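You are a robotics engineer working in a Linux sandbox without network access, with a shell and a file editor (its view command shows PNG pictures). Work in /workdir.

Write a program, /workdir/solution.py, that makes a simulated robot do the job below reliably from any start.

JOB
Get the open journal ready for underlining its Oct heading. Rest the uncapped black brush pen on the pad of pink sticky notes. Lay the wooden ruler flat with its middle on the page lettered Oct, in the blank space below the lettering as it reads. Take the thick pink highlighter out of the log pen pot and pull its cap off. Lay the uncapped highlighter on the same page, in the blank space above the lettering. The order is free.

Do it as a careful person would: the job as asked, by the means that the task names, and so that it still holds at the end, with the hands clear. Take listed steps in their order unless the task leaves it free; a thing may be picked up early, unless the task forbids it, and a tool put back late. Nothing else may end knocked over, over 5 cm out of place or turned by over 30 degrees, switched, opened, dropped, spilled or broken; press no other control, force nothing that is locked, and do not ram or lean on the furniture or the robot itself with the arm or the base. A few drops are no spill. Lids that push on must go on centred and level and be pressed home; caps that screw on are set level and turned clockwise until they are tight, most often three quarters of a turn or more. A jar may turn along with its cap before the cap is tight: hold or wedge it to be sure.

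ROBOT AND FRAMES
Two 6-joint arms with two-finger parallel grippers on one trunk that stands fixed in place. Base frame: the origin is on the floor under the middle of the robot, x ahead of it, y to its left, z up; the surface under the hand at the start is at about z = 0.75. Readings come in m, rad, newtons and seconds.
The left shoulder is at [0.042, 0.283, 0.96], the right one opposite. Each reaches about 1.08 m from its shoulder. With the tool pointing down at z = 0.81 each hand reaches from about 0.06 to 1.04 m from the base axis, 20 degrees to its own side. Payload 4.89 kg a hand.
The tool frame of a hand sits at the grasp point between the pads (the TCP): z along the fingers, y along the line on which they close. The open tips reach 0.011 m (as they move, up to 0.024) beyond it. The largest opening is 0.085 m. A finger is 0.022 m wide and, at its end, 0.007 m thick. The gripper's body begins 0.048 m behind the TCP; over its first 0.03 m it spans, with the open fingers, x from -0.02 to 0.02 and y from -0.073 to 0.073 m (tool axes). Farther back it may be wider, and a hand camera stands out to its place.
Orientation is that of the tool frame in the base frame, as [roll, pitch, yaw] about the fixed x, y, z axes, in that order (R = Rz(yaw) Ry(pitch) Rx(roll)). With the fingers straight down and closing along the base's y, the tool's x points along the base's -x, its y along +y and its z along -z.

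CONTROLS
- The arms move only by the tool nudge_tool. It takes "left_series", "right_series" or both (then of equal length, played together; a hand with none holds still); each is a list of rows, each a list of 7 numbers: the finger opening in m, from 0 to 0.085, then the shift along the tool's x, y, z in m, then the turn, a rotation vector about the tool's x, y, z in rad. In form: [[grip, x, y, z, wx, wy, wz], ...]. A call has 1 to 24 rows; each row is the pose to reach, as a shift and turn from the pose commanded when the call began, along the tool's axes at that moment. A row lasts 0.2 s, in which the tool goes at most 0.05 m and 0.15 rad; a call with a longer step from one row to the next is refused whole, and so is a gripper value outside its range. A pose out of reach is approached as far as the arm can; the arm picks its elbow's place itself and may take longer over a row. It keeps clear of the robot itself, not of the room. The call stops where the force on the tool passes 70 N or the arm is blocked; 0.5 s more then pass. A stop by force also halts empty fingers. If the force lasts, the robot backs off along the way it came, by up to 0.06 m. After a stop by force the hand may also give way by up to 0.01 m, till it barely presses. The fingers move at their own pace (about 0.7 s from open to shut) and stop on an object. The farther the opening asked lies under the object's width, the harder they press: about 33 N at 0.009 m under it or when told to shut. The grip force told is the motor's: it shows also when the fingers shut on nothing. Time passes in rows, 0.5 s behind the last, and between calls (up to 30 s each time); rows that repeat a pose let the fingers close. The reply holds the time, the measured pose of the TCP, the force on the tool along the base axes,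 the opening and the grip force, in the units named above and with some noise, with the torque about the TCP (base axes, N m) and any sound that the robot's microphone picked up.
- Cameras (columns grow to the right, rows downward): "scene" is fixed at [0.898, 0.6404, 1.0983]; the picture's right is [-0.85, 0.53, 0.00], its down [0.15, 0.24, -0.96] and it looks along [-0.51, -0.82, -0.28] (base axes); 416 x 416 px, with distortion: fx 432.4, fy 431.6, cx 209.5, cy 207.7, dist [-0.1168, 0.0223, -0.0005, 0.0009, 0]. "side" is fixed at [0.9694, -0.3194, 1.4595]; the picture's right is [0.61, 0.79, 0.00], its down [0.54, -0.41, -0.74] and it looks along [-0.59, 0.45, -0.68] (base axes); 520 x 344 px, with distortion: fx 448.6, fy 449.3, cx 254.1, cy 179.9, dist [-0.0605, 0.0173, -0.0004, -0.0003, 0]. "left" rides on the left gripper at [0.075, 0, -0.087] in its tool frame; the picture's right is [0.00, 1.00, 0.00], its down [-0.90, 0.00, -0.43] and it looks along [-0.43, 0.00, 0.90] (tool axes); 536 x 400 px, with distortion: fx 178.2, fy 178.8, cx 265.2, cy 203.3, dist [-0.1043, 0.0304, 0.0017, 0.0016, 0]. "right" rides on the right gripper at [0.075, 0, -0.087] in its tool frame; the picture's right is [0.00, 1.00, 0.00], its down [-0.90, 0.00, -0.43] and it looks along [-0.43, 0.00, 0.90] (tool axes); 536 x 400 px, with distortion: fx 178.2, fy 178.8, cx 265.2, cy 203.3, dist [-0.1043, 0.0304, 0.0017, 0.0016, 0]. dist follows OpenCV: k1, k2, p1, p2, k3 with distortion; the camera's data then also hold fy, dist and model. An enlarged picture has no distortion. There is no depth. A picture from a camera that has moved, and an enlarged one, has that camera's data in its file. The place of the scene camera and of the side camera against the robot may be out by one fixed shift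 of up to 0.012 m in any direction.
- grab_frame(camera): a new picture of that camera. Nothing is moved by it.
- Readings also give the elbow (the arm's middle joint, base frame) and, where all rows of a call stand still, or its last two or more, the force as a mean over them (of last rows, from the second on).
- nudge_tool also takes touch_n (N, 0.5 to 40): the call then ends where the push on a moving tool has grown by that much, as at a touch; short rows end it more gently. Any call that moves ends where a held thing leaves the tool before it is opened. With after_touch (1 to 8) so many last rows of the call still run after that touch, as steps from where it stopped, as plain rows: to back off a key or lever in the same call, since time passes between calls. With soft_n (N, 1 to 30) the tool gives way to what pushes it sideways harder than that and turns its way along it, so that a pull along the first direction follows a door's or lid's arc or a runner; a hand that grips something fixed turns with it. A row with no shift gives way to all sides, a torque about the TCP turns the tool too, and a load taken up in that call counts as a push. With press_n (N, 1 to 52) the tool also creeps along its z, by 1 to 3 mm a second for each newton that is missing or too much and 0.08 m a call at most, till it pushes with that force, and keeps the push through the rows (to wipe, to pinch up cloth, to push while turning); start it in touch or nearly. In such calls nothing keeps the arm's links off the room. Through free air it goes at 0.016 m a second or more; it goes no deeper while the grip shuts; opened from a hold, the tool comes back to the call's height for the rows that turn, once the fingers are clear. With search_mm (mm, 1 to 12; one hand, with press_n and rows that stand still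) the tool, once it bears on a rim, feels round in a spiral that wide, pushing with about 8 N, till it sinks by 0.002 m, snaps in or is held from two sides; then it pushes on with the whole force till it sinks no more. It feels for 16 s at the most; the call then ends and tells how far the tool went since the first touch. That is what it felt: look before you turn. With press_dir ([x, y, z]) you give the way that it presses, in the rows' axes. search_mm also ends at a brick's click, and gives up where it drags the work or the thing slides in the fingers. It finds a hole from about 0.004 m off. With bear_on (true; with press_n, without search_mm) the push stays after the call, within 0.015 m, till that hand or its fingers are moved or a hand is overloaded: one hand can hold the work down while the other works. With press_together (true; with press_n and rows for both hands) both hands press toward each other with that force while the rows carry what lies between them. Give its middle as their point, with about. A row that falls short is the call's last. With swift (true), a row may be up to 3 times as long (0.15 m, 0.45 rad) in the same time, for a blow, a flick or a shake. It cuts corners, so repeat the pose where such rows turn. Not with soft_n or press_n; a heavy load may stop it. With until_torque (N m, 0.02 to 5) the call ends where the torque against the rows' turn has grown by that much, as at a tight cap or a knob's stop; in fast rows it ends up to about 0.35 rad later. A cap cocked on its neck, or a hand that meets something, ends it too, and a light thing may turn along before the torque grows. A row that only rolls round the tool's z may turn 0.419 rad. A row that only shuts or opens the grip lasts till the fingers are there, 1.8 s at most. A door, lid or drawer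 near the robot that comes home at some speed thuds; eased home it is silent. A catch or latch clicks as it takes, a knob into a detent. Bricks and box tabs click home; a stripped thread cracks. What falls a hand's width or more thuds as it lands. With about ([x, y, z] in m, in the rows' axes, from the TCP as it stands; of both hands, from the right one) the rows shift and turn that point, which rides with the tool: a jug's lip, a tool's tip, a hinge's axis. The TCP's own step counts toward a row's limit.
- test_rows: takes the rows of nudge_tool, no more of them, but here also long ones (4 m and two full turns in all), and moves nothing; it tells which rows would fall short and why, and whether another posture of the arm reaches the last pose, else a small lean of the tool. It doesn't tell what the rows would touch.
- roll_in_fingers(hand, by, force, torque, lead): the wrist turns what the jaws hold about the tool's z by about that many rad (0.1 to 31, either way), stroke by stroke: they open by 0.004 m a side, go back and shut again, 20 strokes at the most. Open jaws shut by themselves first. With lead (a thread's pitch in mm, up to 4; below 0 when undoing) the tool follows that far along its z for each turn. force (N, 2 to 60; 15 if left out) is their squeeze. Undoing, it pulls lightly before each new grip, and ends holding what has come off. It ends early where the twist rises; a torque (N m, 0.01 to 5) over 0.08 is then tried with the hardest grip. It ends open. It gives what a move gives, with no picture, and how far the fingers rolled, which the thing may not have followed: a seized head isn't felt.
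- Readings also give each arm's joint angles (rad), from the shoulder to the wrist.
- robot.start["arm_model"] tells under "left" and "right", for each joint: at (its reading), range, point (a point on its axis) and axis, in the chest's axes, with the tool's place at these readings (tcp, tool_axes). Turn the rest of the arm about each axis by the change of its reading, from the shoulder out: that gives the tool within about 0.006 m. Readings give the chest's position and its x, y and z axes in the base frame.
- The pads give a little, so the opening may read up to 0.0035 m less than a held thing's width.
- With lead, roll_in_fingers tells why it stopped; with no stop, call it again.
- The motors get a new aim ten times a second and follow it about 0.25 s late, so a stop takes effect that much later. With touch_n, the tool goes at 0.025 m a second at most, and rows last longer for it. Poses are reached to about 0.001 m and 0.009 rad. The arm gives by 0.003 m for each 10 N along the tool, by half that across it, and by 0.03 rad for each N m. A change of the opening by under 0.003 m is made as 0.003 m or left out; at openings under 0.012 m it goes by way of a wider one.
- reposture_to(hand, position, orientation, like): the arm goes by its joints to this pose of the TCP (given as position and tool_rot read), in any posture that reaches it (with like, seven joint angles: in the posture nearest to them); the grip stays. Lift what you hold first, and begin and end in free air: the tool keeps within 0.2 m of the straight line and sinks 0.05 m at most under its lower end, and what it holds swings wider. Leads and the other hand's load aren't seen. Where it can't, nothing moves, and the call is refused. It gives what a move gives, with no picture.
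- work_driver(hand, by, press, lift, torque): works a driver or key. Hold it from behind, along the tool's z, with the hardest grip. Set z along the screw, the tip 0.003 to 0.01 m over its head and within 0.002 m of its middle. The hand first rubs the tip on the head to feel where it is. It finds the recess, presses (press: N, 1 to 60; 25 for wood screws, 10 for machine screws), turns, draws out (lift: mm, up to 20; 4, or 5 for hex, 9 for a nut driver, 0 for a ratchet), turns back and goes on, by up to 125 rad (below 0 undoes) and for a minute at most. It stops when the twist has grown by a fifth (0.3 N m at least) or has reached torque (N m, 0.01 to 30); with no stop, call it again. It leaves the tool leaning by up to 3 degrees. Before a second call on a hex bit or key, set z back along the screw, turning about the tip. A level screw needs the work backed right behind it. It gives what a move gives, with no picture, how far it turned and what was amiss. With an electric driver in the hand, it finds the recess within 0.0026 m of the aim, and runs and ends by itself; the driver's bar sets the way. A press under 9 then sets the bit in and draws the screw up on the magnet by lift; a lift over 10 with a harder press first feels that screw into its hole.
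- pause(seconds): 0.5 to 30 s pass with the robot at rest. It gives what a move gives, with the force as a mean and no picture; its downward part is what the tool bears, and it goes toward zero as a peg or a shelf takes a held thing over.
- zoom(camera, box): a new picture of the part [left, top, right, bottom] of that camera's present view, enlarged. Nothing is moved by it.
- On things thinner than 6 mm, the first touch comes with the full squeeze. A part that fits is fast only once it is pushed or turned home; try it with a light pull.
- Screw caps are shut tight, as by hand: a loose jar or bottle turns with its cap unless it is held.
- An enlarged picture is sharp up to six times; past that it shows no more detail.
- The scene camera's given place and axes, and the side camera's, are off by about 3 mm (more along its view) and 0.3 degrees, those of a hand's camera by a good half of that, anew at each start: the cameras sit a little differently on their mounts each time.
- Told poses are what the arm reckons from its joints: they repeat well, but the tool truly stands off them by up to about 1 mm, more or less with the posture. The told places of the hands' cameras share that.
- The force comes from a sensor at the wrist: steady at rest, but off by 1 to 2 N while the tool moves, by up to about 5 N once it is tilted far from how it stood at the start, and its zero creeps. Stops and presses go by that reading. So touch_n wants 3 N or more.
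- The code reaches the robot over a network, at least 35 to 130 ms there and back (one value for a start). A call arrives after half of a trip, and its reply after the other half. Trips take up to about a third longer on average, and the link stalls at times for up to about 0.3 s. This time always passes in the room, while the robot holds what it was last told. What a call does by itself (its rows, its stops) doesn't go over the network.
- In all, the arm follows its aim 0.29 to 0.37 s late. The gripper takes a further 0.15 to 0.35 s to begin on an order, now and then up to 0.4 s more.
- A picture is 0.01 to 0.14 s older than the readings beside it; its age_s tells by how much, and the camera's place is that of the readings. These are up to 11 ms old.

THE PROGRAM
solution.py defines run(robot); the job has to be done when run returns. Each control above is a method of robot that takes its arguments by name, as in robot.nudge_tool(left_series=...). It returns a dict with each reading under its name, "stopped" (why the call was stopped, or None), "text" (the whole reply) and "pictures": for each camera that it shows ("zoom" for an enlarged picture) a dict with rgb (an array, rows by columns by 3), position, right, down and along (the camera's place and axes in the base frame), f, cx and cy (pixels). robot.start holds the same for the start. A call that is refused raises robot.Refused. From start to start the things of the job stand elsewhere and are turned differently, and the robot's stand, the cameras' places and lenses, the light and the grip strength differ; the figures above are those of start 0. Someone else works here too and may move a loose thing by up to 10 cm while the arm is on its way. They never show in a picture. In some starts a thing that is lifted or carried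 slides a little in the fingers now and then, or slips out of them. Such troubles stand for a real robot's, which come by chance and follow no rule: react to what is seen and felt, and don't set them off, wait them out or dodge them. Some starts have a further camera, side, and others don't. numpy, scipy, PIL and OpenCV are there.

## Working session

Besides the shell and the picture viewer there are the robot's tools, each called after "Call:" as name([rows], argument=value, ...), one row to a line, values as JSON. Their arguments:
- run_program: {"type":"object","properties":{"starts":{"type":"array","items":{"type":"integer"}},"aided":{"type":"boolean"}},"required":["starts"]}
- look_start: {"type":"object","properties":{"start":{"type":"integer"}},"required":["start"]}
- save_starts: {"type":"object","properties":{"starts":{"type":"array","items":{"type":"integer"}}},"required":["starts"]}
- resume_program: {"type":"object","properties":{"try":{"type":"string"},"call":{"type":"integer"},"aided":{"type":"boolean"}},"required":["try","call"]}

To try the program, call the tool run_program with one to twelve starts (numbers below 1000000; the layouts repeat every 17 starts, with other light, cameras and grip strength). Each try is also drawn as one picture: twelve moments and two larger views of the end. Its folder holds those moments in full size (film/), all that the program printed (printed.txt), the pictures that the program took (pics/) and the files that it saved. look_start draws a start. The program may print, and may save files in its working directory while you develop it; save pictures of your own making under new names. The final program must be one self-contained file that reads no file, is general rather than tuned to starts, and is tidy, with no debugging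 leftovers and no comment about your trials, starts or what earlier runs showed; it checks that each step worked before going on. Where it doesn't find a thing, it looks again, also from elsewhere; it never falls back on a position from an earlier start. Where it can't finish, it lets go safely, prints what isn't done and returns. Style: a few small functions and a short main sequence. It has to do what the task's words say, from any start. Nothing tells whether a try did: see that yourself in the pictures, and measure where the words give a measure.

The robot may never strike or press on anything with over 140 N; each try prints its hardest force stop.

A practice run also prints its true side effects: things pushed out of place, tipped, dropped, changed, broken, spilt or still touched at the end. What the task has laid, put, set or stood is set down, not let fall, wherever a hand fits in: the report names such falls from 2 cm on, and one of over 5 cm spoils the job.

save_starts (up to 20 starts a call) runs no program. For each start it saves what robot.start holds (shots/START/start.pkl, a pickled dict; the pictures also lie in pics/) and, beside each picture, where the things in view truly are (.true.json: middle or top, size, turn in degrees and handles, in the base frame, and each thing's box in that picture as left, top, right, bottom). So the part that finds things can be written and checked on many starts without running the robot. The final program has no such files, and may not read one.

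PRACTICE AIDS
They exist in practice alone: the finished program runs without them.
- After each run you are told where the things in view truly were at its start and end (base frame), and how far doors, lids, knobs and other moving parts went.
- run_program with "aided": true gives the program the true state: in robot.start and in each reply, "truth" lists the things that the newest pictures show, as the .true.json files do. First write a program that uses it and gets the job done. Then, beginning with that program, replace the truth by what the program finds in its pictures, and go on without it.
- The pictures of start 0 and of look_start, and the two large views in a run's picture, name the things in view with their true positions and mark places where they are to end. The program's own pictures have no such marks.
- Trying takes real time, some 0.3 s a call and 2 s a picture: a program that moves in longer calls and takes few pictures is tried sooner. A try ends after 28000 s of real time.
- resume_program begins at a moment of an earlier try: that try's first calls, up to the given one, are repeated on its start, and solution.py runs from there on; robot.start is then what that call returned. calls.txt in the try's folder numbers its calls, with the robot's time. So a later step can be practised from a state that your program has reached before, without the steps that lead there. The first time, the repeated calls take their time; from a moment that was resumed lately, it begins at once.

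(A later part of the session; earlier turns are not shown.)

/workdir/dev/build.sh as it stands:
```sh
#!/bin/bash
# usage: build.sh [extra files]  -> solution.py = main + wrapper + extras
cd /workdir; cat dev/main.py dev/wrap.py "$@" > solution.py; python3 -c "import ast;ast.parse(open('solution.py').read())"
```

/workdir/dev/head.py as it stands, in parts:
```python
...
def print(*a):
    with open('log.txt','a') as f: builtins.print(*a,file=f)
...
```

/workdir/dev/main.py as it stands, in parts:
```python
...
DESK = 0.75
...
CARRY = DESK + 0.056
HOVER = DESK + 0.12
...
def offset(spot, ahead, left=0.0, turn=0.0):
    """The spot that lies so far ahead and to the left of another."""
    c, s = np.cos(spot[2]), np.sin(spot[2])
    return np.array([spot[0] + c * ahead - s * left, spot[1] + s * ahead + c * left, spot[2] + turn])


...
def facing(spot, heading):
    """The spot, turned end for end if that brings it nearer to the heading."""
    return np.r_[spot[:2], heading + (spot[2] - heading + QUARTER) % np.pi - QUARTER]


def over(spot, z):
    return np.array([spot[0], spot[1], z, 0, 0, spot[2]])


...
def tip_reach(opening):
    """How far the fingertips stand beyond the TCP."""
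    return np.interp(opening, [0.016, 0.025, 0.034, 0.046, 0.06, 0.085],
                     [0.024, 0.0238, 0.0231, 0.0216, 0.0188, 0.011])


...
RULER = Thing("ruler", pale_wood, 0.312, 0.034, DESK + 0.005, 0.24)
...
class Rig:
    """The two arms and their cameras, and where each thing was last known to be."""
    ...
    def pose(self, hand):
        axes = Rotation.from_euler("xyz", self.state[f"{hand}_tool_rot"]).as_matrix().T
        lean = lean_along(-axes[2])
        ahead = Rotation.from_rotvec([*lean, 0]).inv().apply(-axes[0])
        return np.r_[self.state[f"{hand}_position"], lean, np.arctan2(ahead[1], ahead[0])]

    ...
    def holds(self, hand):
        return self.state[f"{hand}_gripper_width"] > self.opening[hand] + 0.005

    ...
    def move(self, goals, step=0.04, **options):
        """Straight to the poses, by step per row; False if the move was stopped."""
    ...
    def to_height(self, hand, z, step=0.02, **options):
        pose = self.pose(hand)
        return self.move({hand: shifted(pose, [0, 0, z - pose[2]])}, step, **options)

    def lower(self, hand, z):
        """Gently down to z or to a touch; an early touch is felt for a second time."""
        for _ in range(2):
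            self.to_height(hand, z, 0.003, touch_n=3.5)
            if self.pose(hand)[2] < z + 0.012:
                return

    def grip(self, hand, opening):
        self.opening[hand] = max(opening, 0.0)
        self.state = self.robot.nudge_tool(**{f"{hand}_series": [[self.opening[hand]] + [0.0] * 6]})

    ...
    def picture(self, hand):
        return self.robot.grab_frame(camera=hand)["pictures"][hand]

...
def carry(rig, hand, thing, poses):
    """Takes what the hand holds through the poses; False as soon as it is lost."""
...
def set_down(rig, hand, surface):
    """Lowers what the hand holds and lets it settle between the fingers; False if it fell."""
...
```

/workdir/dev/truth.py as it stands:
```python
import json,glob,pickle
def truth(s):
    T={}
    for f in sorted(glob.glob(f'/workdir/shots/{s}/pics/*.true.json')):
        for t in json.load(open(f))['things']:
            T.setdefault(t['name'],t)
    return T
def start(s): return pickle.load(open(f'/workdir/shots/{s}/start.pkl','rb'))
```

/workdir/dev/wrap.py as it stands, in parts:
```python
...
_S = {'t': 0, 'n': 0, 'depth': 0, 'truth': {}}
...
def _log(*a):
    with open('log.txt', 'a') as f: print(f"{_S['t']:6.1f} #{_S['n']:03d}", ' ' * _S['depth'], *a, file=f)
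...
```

```bash
cd /workdir; sed -n '50,120p' dev/mech2.py; cut -c1-330 runs/007_start4/log.txt; sed -n 66,70p dev/mech1.py
```

```text
    return g.move({h: (g.pose(h)[0] + [0, 0, d], None, w)}, **k)
def run(robot):
    g = Rig(robot)
    for t in robot.start['truth']: T[t['name']] = t
    c = np.array(T[PEN]['centre'])
    g.move({'left': (PARK['left'], down(0), None), 'right': ([c[0], c[1], 0.90], down(np.pi/2), 0.085)})
    see(g, 'right'); c = np.array(T[PEN]['centre']); c[1] -= 0.004
    g.move({'right': ([c[0], c[1], 0.80], down(np.pi/2), 0.034)}); show(g, 'pen above', [PEN]); see(g, 'right')
    g.move({'right': ([c[0], c[1], 0.77], down(np.pi/2), 0.034)}, step=0.003, touch_n=4); show(g, 'pen touch', [PEN])
    up(g, 'right', 0.0025)
    g.s = robot.nudge_tool(right_series=[[0.0] * 7]); g.grip['right'] = 0; show(g, 'pen shut', [PEN])
    up(g, 'right', 0.04); see(g, 'right'); up(g, 'right', 0.001); show(g, 'pen up', [PEN])
    p = np.array(T[PAD]['centre'])
    g.move({'right': ([p[0], p[1], 0.815], down(np.pi/2), None)}); see(g, 'right'); p = np.array(T[PAD]['centre'])
    g.move({'right': ([p[0], p[1], 0.80], down(np.pi/2), None)})
    up(g, 'right', -0.03, step=0.002, touch_n=3); show(g, 'pen down', [PEN, PAD])
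    g.s = robot.nudge_tool(right_series=[[0.015] + [0.0] * 6]); show(g, 'pen loose', [PEN, PAD])
    g.s = robot.nudge_tool(right_series=[[0.03] + [0.0] * 6]); show(g, 'pen open', [PEN, PAD])
    up(g, 'right', 0.1, 0.03); see(g, 'right'); up(g, 'right', 0.02); show(g, 'pen left', [PEN, PAD])
    # ruler
    for z in (0.95, 0.82):
        c = np.array(T[RUL]['centre']); a = (np.radians(T[RUL]['yaw']) + 0.75 * np.pi) % np.pi - 0.75 * np.pi
        g.move({'right': (PARK['right'], down(0), 0.085), 'left': ([c[0], c[1], z], down(a), 0.085)}); see(g, 'left')
    c = np.array(T[RUL]['centre']); a = (np.radians(T[RUL]['yaw']) + 0.75 * np.pi) % np.pi - 0.75 * np.pi
    g.move({'left': ([c[0], c[1], 0.785], down(a), 0.046)}, hold=3)
    up(g, 'left', -0.02, step=0.002, touch_n=4); show(g, 'ruler touch', [RUL])
    up(g, 'left', 0.0017); show(g, 'ruler back', [RUL])
    g.s = robot.nudge_tool(left_series=[[0.024] + [0.0] * 6]); g.grip['left'] = 0.024; show(g, 'ruler shut', [RUL])
    up(g, 'left', 0.04); see(g, 'left'); up(g, 'left', 0.001); show(g, 'ruler up', [RUL])
    f = np.array(T['october page foot space']['top']); f[1] -= 0.032
    g.move({'left': (None, down(-np.pi / 2), None)})
    g.move({'left': ([f[0], f[1], 0.81], down(-np.pi / 2), None)}); see(g, 'left')
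    up(g, 'left', -0.04, step=0.002, touch_n=3); show(g, 'ruler down', [RUL])
    g.s = robot.nudge_tool(left_series=[[0.044] + [0.0] * 6]); show(g, 'ruler open', [RUL])
    up(g, 'left', 0.15, 0.044); see(g, 'left'); up(g, 'left', 0.02); show(g, 'ruler left', [RUL])
    see(g, 'scene', [90, 230, 330, 410])
    # highlighter
    h = np.array(T[HL]['centre'])
    g.move({'left': (PARK['left'], down(0), 0.085), 'right': ([h[0], h[1], 0.98], down(0), 0.085)}); see(g, 'right')
    h = np.array(T[HL]['centre']); c = np.array(T[CAP]['centre']); ax = (c - h) / np.linalg.norm(c - h)
    R = Rot.align_vectors([-ax], [[0, 0, -1]])[0].as_matrix() @ down(np.radians(77))
    top = c + 0.016 * ax
    g.move({'right': (top + 0.05 * ax, R, 0.045)}); see(g, 'right')
    g.move({'right': (top, R, 0.045)}, step=0.015); see(g, 'right')
    g.s = robot.nudge_tool(right_series=[[0.0] * 7]); g.grip['right'] = 0; show(g, 'cap shut', [HL, CAP])
    g.move({'right': (top + 0.085 * ax, R, None)}, step=0.02); show(g, 'hl out', [HL, CAP]); see(g, 'right')
    Rr = Rot.from_euler('x', np.pi / 4).as_matrix() @ down(0)
    Rl = Rot.from_euler('x', -np.pi / 4).as_matrix() @ down(-np.pi / 2)
    M = np.array([0.52, 0.0, 0.85])
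    g.move({'right': ([0.58, -0.04, 0.96], down(0), None)})
    g.move({'right': (M - 0.065 * Rr[:, 2], Rr, None), 'left': (M - 0.16 * Rl[:, 2], Rl, 0.05)}); show(g, 'V', [HL, CAP]); print(g.s['text'])
    g.move({'left': (M - 0.07 * Rl[:, 2], Rl, 0.05)})
    see(g, 'left'); see(g, 'right'); see(g, 'scene')
    g.move({'left': (M - 0.014 * Rl[:, 2], Rl, 0.05)}, step=0.015); show(g, 'V in', [HL, CAP])
    g.s = robot.nudge_tool(left_series=[[0.0] * 7]); g.grip['left'] = 0; show(g, 'barrel shut', [HL, CAP]); see(g, 'side')
    for i in range(8):
        g.move({'right': (g.pose('right')[0] - 0.004 * Rr[:, 2], None, None)}, step=0.002); show(g, 'pull', [HL, CAP])
        if g.s.get('heard'): break
    g.move({'right': (g.pose('right')[0] - 0.03 * Rr[:, 2], None, None)}, step=0.01); show(g, 'pulled', [HL, CAP])
    see(g, 'left'); see(g, 'right'); see(g, 'side')
    f = np.array(T['october page heading space']['top'])
    g.move({'right': ([h[0]+0.02, h[1]-0.16, 0.9], down(0), None), 'left': ([0.6, f[1], 0.84], down(-np.pi / 2), None)})
    g.move({'right': ([h[0]+0.02, h[1]-0.16, 0.80], down(0), None), 'left': ([f[0], f[1], 0.80], down(-np.pi / 2), None)}); see(g, 'left')
    up(g, 'left', -0.03, step=0.002, touch_n=3); show(g, 'hl down', [HL])
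    g.s = robot.nudge_tool(left_series=[[0.02] + [0.0] * 6]); show(g, 'hl loose', [HL])
    g.s = robot.nudge_tool(left_series=[[0.04] + [0.0] * 6]); show(g, 'hl open', [HL])
    up(g, 'left', 0.12, 0.04); see(g, 'left')
    up(g, 'right', -0.03, step=0.002, touch_n=3); show(g, 'cap down', [HL, CAP])
    g.s = robot.nudge_tool(right_series=[[0.04] + [0.0] * 6]); show(g, 'cap open', [HL, CAP])
    up(g, 'right', 0.12, 0.04); see(g, 'right')
    g.s = robot.pause(seconds=10); see(g, 'side'); g.s = robot.pause(seconds=1); show(g, 'end', [HL, CAP, PEN, RUL])
  STOP 14.3 stopped in row 3 (left hand): the held thing left the tool; the commanded pose is now the measured one [ 0.024 -0.097 -0.022 -0.    -0.004 -0.002  0.302] [0.3601, 0.2003, 0.813] [0.6, 0.3, 0.2] 0.0244
fast light 0.7733 2.7 30.6 21.4 21.7 62.0 stopped in row 3 
   CHANGED 18.0 ruler [0.407, 0.141, 0.751] [0.364, 0.207, 0.751] 86.0 88.0
  STOP 30.1 stopped in row 7 (left hand): the held thing left the tool; the commanded pose is now the measured one [ 0.024  0.094 -0.008 -0.     0.003  0.005 -0.302] [0.3605, 0.2863, 0.8125] [-0.4, 0.2, 0.0] 0.0244
slow light 0.7732 2.9 29.6 21.6 61.5 stopped in row 7 
   CHANGED 33.7 ruler [0.364, 0.207, 0.751] [0.362, 0.259, 0.751] 88.0 96.0
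  STOP 43.5 stopped in row 3 (left hand): the held thing left the tool; the commanded pose is now the measured one [ 0.024  0.092  0.039 -0.    -0.003  0.003  0.296] [0.3595, 0.3004, 0.8115] [0.2, 0.3, 0.1] 0.0244
fast press 0.7729 5.4 30.1 21.4 21.7 60.5 stopped in row 3 
   CHANGED 47.2 ruler [0.362, 0.259, 0.751] [0.363, 0.3, 0.751] 96.0 96.0
  STOP 54.0 stopped in row 1 (left hand): the force on the tool passed its limit at 71 N (the readings are from after the stop); the commanded pose is now the measured one [0.024 0.    0.    0.    0.    0.    0.   ] [0.3635, 0.3001, 0.7731] [0.5, 0.6, -0.1] 0.0341
slow press 0.7731 -0.1 30.8 21.3 21.2 21.4 21.1 21.5
  STOP 72.2 stopped in row 16 (left hand): the force on the tool passed its limit at 87 N (the readings are from after the stop); the commanded pose is now the measured one [ 0.024 -0.     0.     0.045  0.     0.     0.   ] [0.3602, 0.3001, 0.7734] [0.0, 0.1, 0.0] 0.0341
  STOP 88.0 stopped in row 3 (left hand): the held thing left the tool; the commanded pose is now the measured one [ 0.024 -0.1   -0.011 -0.    -0.003 -0.003 -0.299] [0.3596, 0.1996, 0.8128] [-0.1, 0.0, 0.4] 0.0239
fast light 0.7731 2.7 32.0 21.5 21.7 21.6 61.8 stopped in row 3 
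   CHANGED 91.7 ruler [0.36, 0.3, 0.751] [0.36, 0.199, 0.751] 96.0 111.0
  STOP 101.4 stopped in row 11 (left hand): the held thing left the tool; the commanded pose is now the measured one [ 0.024  0.    -0.    -0.04   0.     0.     0.   ] [0.3599, 0.1989, 0.8093] [-0.4, 0.1, -0.1] 0.0239
slow light 0.7731 1.3 32.4 58.3 stopped in row 11
fast press 0.7728 6.2 32.1 21.2 21.7 21.9 21.9 21.6
slow press 0.7731 4.3 32.1 21.4 21.3 21.2 21.7 21.5
fast light 0.7731 1.6 32.1 22.0 21.7 21.7 21.4 21.9
  STOP 190.9 stopped in row 7 (left hand): the held thing left the tool; the commanded pose is now the measured one [ 0.024 -0.077 -0.063  0.     0.004  0.003  0.298] [0.3601, 0.226, 0.8129] [-0.3, 0.3, -0.3] 0.0239
slow light 0.7731 2.2 32.4 21.6 22.0 20.9 21.1 61.9 stopped in row 7 
   CHANGED 194.4 ruler [0.36, 0.2, 0.751] [0.357, 0.24, 0.751] 112.0 120.0
fast press 0.773 4.0 31.8 21.5 21.1 22.0 21.4 21.1
   CHANGED 214.3 ruler [0.357, 0.24, 0.751] [0.359, 0.2, 0.751] 120.0 120.0
  STOP 233.3 stopped in row 9 (left hand): the held thing left the tool; the commanded pose is now the measured one [ 0.024 -0.068 -0.074 -0.     0.004  0.001  0.304] [0.3596, 0.2003, 0.8111] [-0.3, 0.2, -0.1] 0.0239
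slow press 0.773 4.8 32.2 21.6 21.2 21.9 22.0 60.1 stopped in row 9 
   CHANGED 236.6 ruler [0.359, 0.2, 0.751] [0.359, 0.221, 0.751] 120.0 124.0
  STOP 247.2 stopped in row 3 (left hand): the held thing left the tool; the commanded pose is now the measured one [ 0.024 -0.063 -0.078 -0.     0.004  0.001  0.297] [0.3602, 0.1997, 0.8128] [-0.8, 0.6, 0.5] 0.0239
fast light 0.773 1.6 32.1 22.0 21.5 61.8 stopped in row 3 
slow light 0.773 2.3 32.2 21.2 21.6 21.6 21.7 21.6
   CHANGED 277.3 ruler [0.363, 0.232, 0.751] [0.36, 0.201, 0.751] 130.0 130.0
  STOP 286.2 stopped in row 1 (left hand): the held thing left the tool; the commanded pose is now the measured one [ 0.024 -0.055 -0.084 -0.     0.001 -0.002  0.298] [0.36, 0.2914, 0.8111] [-0.2, 0.7, -0.5] 0.0239
fast press 0.773 5.4 32.3 21.4 23.5 60.1 stopped in row 1 
   CHANGED 289.9 ruler [0.36, 0.201, 0.751] [0.358, 0.297, 0.751] 130.0 148.0
slow press 0.773 5.8 31.7 21.8 21.2 21.2 21.0 22.0
        g.move({'right': (PARK['right'], down(0), 0.085), 'left': ([c[0], c[1], z], down(a), 0.085)}); see(g, 'left')
    c = np.array(T[RUL]['centre']); a = (np.radians(T[RUL]['yaw']) + 0.75 * np.pi) % np.pi - 0.75 * np.pi
    g.move({'left': ([c[0], c[1], 0.785], down(a), 0.046)}, hold=3)
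    up(g, 'left', -0.02, step=0.002, touch_n=4); show(g, 'ruler touch', [RUL])
    up(g, 'left', 0.0017); show(g, 'ruler back', [RUL])
```

```bash
cd /workdir/dev; cat > x_ruler.py <<'E'

def _run(robot):
    rig = Rig(robot); h = 'left'; op = 0.052
    rig.opening[h] = op
    for clear, side, turn in [(-0.0005, s, t) for s in (0.007, -0.007, 0.004, -0.004, 0) for t in (0, 0.08, -0.04, 0)]:
        rig.picture(h)
        c, yaw, _ = _S['truth']['ruler']
        spot = offset(facing(np.r_[c[:2], np.radians(yaw)], 0), 0, side, turn)
        rig.move({h: over(spot, CARRY)}, 0.02)
        rig.lower(h, DESK + tip_reach(op) - 0.008)
        z0 = rig.pose(h)[2]
        rig.grip(h, 0.038); f0 = rig.state['left_force'], rig.state['left_position'][2], rig.state['left_gripper_width']
        rig.to_height(h, z0 + tip_reach(0.034) - tip_reach(op) + clear)
        z1 = rig.pose(h)[2]
        rig.grip(h, 0.024)
        _log('TEST', side, turn, 'touch', z0, f0, 'z', z1, 'after', rig.state['left_position'][2], rig.state['left_force'], rig.state['left_gripper_width'], rig.state['left_gripper_force'])
        if rig.holds(h) and carry(rig, h, RULER, [over(rig.spot(h), CARRY - 0.01), over([0.375, 0.027, 1.22], CARRY - 0.01)]): set_down(rig, h, DESK)
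        rig.grip(h, op)
        rig.to_height(h, HOVER)
E
./build.sh dev/x_ruler.py
```

```text
(no output)
```

Call:
resume_program(try="011_start0", call=90, aided=true)

```text
start 0: the program ran to its end; ended at 535 s after 270 calls; force stops 0; side effects: none; picture: runs/013_start0/film.png
truly, at the start (base frame, m): purple-ink brush pen middle [0.628, 0.042, 0.761], turned -1.0 degrees; sticky notes middle [0.479, -0.021, 0.755], turned 26.0 degrees; ruler middle [0.366, 0.023, 0.751], turned -85.0 degrees; october page foot space top [0.592, 0.13, 0.757], turned -90.0 degrees; pink highlighter middle [0.73, 0.027, 0.818], turned 77.0 degrees; october page heading space top [0.728, 0.13, 0.757], turned -90.0 degrees; striped planet sticker middle [0.571, 0.229, 0.766], turned -90.0 degrees; coral sunburst sticker middle [0.569, 0.255, 0.766], turned -90.0 degrees; pencil middle [0.61, -0.2, 0.754], turned -12.0 degrees; slim teal star sticker middle [0.59, 0.242, 0.766], turned -90.0 degrees; thermal printer design dial middle [0.679, -0.352, 0.807], turned to -0.0 degrees (shut -45.0, open 45.0); purple pen cap middle [0.601, -0.112, 0.755], turned 32.0 degrees; tracker page fold middle [0.656, 0.241, 0.766], turned to -0.6 degrees (shut 0.0, open 60.0); pink highlighter cap middle [0.725, 0.035, 0.866], turned 77.0 degrees; tracker page fold middle [0.656, 0.217, 0.764], turned to 0.0 degrees (shut 0.0, open 60.0); tracker page middle [0.656, 0.205, 0.761], turned to -0.3 degrees (shut 0.0, open 124.0)
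truly, at the end (base frame, m): purple-ink brush pen middle [0.476, -0.016, 0.765], turned 3.0 degrees; sticky notes middle [0.479, -0.021, 0.755], turned 26.0 degrees; ruler middle [0.376, 0.027, 0.751], turned -110.0 degrees; october page foot space top [0.592, 0.13, 0.757], turned -90.0 degrees; pink highlighter middle [0.73, 0.028, 0.818], turned 77.0 degrees; october page heading space top [0.728, 0.13, 0.757], turned -90.0 degrees; purple pen cap middle [0.601, -0.112, 0.755], turned 32.0 degrees; striped planet sticker middle [0.571, 0.229, 0.766], turned -90.0 degrees; coral sunburst sticker middle [0.569, 0.255, 0.766], turned -90.0 degrees; october page middle [0.655, 0.129, 0.757], turned to -0.0 degrees (shut 0.0, open 178.0); bullet journal middle [0.655, 0.13, 0.753], turned -90.0 degrees; slim teal star sticker middle [0.59, 0.242, 0.766], turned -90.0 degrees; pencil middle [0.61, -0.2, 0.754], turned -12.0 degrees; tracker page middle [0.656, 0.205, 0.761], turned to -0.3 degrees (shut 0.0, open 124.0); pink highlighter cap middle [0.725, 0.035, 0.866], turned 77.0 degrees; tracker page fold middle [0.656, 0.217, 0.764], turned to 0.0 degrees (shut 0.0, open 60.0)
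truly, parts that move: thermal printer design dial turns from -45 (shut) to 45 (open) degrees: -0 at the start, -0 to -0 on the way, -0 at the end; tracker page fold turns from 0 (shut) to 60 (open) degrees: -0.6 at the start, -0.6 to -0.6 on the way, -0.6 at the end; tracker page fold turns from 0 (shut) to 60 (open) degrees: 0 at the start, 0 to 0 on the way, 0 at the end; tracker page turns from 0 (shut) to 124 (open) degrees: -0.3 at the start, -0.3 to -0.3 on the way, -0.3 at the end; october page turns from 0 (shut) to 178 (open) degrees: -0 at the start, -0 to -0 on the way, -0 at the end; tracker page fold turns from 0 (shut) to 60 (open) degrees: 0 at the start, 0 to 0 on the way, 0 at the end
```

```bash
cd /workdir; d=$(ls -d runs/* | tail -1); grep -E "TEST|STOP|False" $d/log.txt | sed 's/{.*//' | cut -c1-170; sed -n 1,12p $d/moves.txt
```

```text
 153.0 #006  TEST 0.007 0 touch 0.7705 ([0.3, 0.0, 5.8], 0.7725, 0.0384) z 0.7725 after 0.7731 [-1.0, 1.0, 6.9] 0.0339 30.3
 173.1 #020  TEST 0.007 0.08 touch 0.7705 ([1.3, 0.0, 5.9], 0.7727, 0.0381) z 0.7727 after 0.7732 [-0.8, 1.2, 9.2] 0.0339 30.7
 193.8 #034  TEST 0.007 -0.04 touch 0.7705 ([-0.5, 0.3, 6.8], 0.7726, 0.0381) z 0.7726 after 0.7731 [-0.1, 0.5, 6.9] 0.0339 26.2
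 213.9 #048  TEST 0.007 0 touch 0.7707 ([-0.2, 0.7, 6.6], 0.7725, 0.0381) z 0.7725 after 0.773 [-0.4, 0.4, 6.6] 0.0339 28.0
 215.1 #049   STOP stopped in row 2 (left hand): the held thing left the tool; the commanded pose is now the  [0.3695, 0.0293, 0.7941] [0.4201, -0.4501, 1.0699]
 215.1 #049  carry ( left ruler) -> False 
 227.3 #057  TEST -0.007 0 touch 0.7704 ([-0.6, 0.8, 6.4], 0.7725, 0.0384) z 0.7725 after 0.7732 [0.5, -0.3, 8.5] 0.0339 28.2
 247.6 #071  TEST -0.007 0.08 touch 0.7704 ([-0.7, 0.2, 6.2], 0.7725, 0.0384) z 0.7725 after 0.7731 [-0.9, 0.6, 6.7] 0.0339 29.0
 267.9 #085  TEST -0.007 -0.04 touch 0.7704 ([-0.9, 0.6, 6.8], 0.7725, 0.0381) z 0.7725 after 0.773 [-1.2, 1.4, 9.1] 0.0339 30.3
 287.7 #099  TEST -0.007 0 touch 0.7705 ([-1.7, 1.2, 8.2], 0.7725, 0.0368) z 0.7725 after 0.7729 [-1.3, 1.8, 7.5] 0.0339 30.3
 307.4 #113  TEST 0.004 0 touch 0.7707 ([-0.4, 0.3, 5.9], 0.7726, 0.0381) z 0.7726 after 0.7731 [-1.3, 1.0, 7.4] 0.0339 30.5
 328.0 #127  TEST 0.004 0.08 touch 0.7705 ([0.2, 0.3, 6.0], 0.7725, 0.0381) z 0.7725 after 0.773 [1.8, -1.5, 5.6] 0.0339 29.1
 347.9 #141  TEST 0.004 -0.04 touch 0.7706 ([1.1, -0.4, 6.0], 0.7724, 0.0384) z 0.7724 after 0.7729 [-1.2, 1.2, 6.7] 0.0339 28.5
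 368.4 #155  TEST 0.004 0 touch 0.7704 ([-0.1, -0.1, 6.1], 0.7724, 0.0387) z 0.7724 after 0.7731 [-1.0, 1.5, 10.1] 0.0339 30.7
 389.2 #169  TEST -0.004 0 touch 0.7706 ([0.6, -0.4, 5.8], 0.7727, 0.0381) z 0.7727 after 0.773 [-0.8, 0.9, 8.1] 0.0339 29.9
 390.5 #170   STOP stopped in row 2 (left hand): the held thing left the tool; the commanded pose is now the  [0.3783, 0.0258, 0.7937] [0.4201, -0.4501, 1.0699]
 390.5 #170  carry ( left ruler) -> False 
 402.4 #178  TEST -0.004 0.08 touch 0.7706 ([-1.9, 0.3, 6.6], 0.7726, 0.0381) z 0.7726 after 0.7731 [-0.8, 0.6, 6.7] 0.0339 28.9
 422.8 #192  TEST -0.004 -0.04 touch 0.7705 ([0.4, -0.4, 5.5], 0.7724, 0.0384) z 0.7724 after 0.7731 [-1.4, 0.1, 5.4] 0.0339 29.2
 442.3 #206  TEST -0.004 0 touch 0.7705 ([-1.8, 1.1, 7.1], 0.7725, 0.0384) z 0.7725 after 0.7733 [-0.3, 0.6, 8.0] 0.0339 29.0
 462.4 #220  TEST 0 0 touch 0.7705 ([-1.4, 0.6, 6.2], 0.7725, 0.0384) z 0.7725 after 0.7732 [-0.9, 1.2, 9.5] 0.0339 30.9
 482.2 #234  TEST 0 0.08 touch 0.7705 ([-0.4, 0.6, 6.7], 0.7728, 0.0381) z 0.7728 after 0.7733 [-0.4, 1.0, 9.2] 0.0339 29.3
 502.8 #248  TEST 0 -0.04 touch 0.7708 ([1.2, -0.3, 5.8], 0.7726, 0.0381) z 0.7726 after 0.7731 [-0.8, 1.8, 7.8] 0.0339 29.9
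 523.4 #262  TEST 0 0 touch 0.7704 ([0.2, 0.3, 7.8], 0.7725, 0.0381) z 0.7725 after 0.7731 [-1.4, 1.5, 10.2] 0.0339 28.3
 145.4 #002 l 4 0.052 [0.3732, 0.0295, 0.8059] [3.135, -0.005, -1.935] [0.2, -0.3, 1.4] [0.03, 0.01, 0.03] 0.052 0.0 
 148.9 #003 l 15 0.052 [0.3736, 0.0298, 0.7705] [3.136, -0.005, -1.935] [0.0, -0.1, 1.5] [0.0, 0.01, 0.0] 0.0525 0.1 ): the force on the tool changed
 150.2 #004 l 1 0.038 [0.3737, 0.0294, 0.7725] [3.14, -0.004, -1.936] [0.3, 0.0, 5.8] [0.03, -0.07, 0.01] 0.0384 0.6 
 151.1 #005 l 1 0.038 [0.3737, 0.0294, 0.7725] [3.14, -0.004, -1.936] [0.1, -0.1, 5.4] [0.04, -0.09, 0.01] 0.0384 0.6 
 153.0 #006 l 1 0.024 [0.3732, 0.0298, 0.7731] [-3.142, -0.004, -1.934] [-1.0, 1.0, 6.9] [0.01, 0.03, 0.02] 0.0339 30.3 
 154.1 #007 l 2 0.024 [0.3731, 0.0298, 0.7942] [-3.142, -0.004, -1.934] [0.0, -0.4, 0.1] [0.06, 0.0, -0.01] 0.0339 30.6 
 155.1 #008 l 1 0.024 [0.3752, 0.027, 0.7948] [-3.141, 0.007, -1.927] [0.3, -0.3, 0.1] [0.03, 0.06, 0.0] 0.0339 30.6 
 157.2 #009 l 7 0.024 [0.3755, 0.0268, 0.7749] [-3.14, 0.005, -1.925] [0.4, 0.1, 1.0] [-0.03, 0.05, 0.01] 0.0339 30.0 
 158.5 #010 l 1 0.0379 [0.3755, 0.0268, 0.7749] [-3.14, 0.005, -1.925] [0.3, -0.3, 1.5] [0.03, 0.05, 0.0] 0.0381 0.0 
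 159.8 #011 l 1 0.0519 [0.3755, 0.0268, 0.7749] [-3.14, 0.005, -1.925] [0.3, 0.0, 1.6] [-0.02, 0.04, 0.0] 0.052 0.1 
 162.1 #012 l 8 0.0519 [0.3752, 0.0272, 0.8697] [-3.14, 0.005, -1.925] [0.1, -0.1, 0.3] [0.03, 0.02, 0.01] 0.052 0.0 
 163.0 #013 l 1 0.052 [0.3752, 0.0267, 0.8701] [-3.14, 0.005, -1.925] [0.1, -0.3, 0.4] [0.05, 0.03, 0.01] 0.052 0.0 
```

```bash
cd /workdir/dev; python3 - <<'E'
from truth import *
d=start(0)
for h in ('left','right'):
    m=d['arm_model'][h]
    js=m['joints'] if isinstance(m,dict) and 'joints' in m else m
    print(h,[(j['at'],j['range']) for j in js])
E
cat ../runs/011_start0/pics/244_zoom.json; ls ../runs/011_start0/pics | grep -c true
python3 - <<'E'
from PIL import Image; import numpy as np
P='/workdir/runs/011_start0/pics/'
for f,x,y in (('244_zoom',268,233),('248_zoom',268,233),('060_left',292,30),('060_left',120,245),('060_left',405,135),('241_zoom',345,226),('108_zoom',230,290)):
    a=np.array(Image.open(P+f+'.png'))[y-2:y+3,x-2:x+3].mean((0,1)); print(f,a.round())
E
```

```text
{"position": [0.3808, 0.155, 1.0477], "right": [-0.0032, 1.0, -0.0003], "down": [0.9021, 0.003, 0.4314], "along": [0.4314, 0.0011, -0.9021], "f": 299.9, "cx": 270.1, "cy": 371.2, "age_s": 0.065}0
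244_zoom [234. 196. 213.]
248_zoom [251. 220. 236.]
060_left [49. 33. 80.]
060_left [131.  69.  78.]
060_left [191. 139. 151.]
241_zoom [197. 114. 136.]
108_zoom [217. 166. 179.]Traceback (most recent call last):
  File "<stdin>", line 6, in <module>
TypeError: string indices must be integers, not 'str'
```

```bash
cd /workdir/dev; python3 - <<'E'
from truth import *
m=start(0)['arm_model']
for h in ('left','right'):
    print(h,{k:v for k,v in m[h].items() if k in('at','range')})
E
grep -c "" main.py; grep -n "def pinch\|def agreed\|MORPH_OPEN" main.py
```

```text
left {'at': [0.13439, -0.03299, 0.0, 1.69227, 1.65876, 1.5708, 0.13439], 'range': [[-2.96706, 2.96706], [-1.65806, 1.95477], [0.0, 0.0], [0.03491, 2.86234], [-1.15192, 4.76475], [-2.96706, 2.96706], [-3.05433, 3.05433]]}
right {'at': [0.13422, -0.02845, 0.0, 1.73381, 1.70588, 1.56957, 0.13491], 'range': [[-2.96706, 2.96706], [-1.65806, 1.95477], [0.0, 0.0], [0.03491, 2.86234], [-1.15192, 4.76475], [-2.96706, 2.96706], [-3.05433, 3.05433]]}
709
134:    return cv2.morphologyEx(wood, cv2.MORPH_OPEN, np.ones((5, 5)))
189:def agreed(one, other):
```

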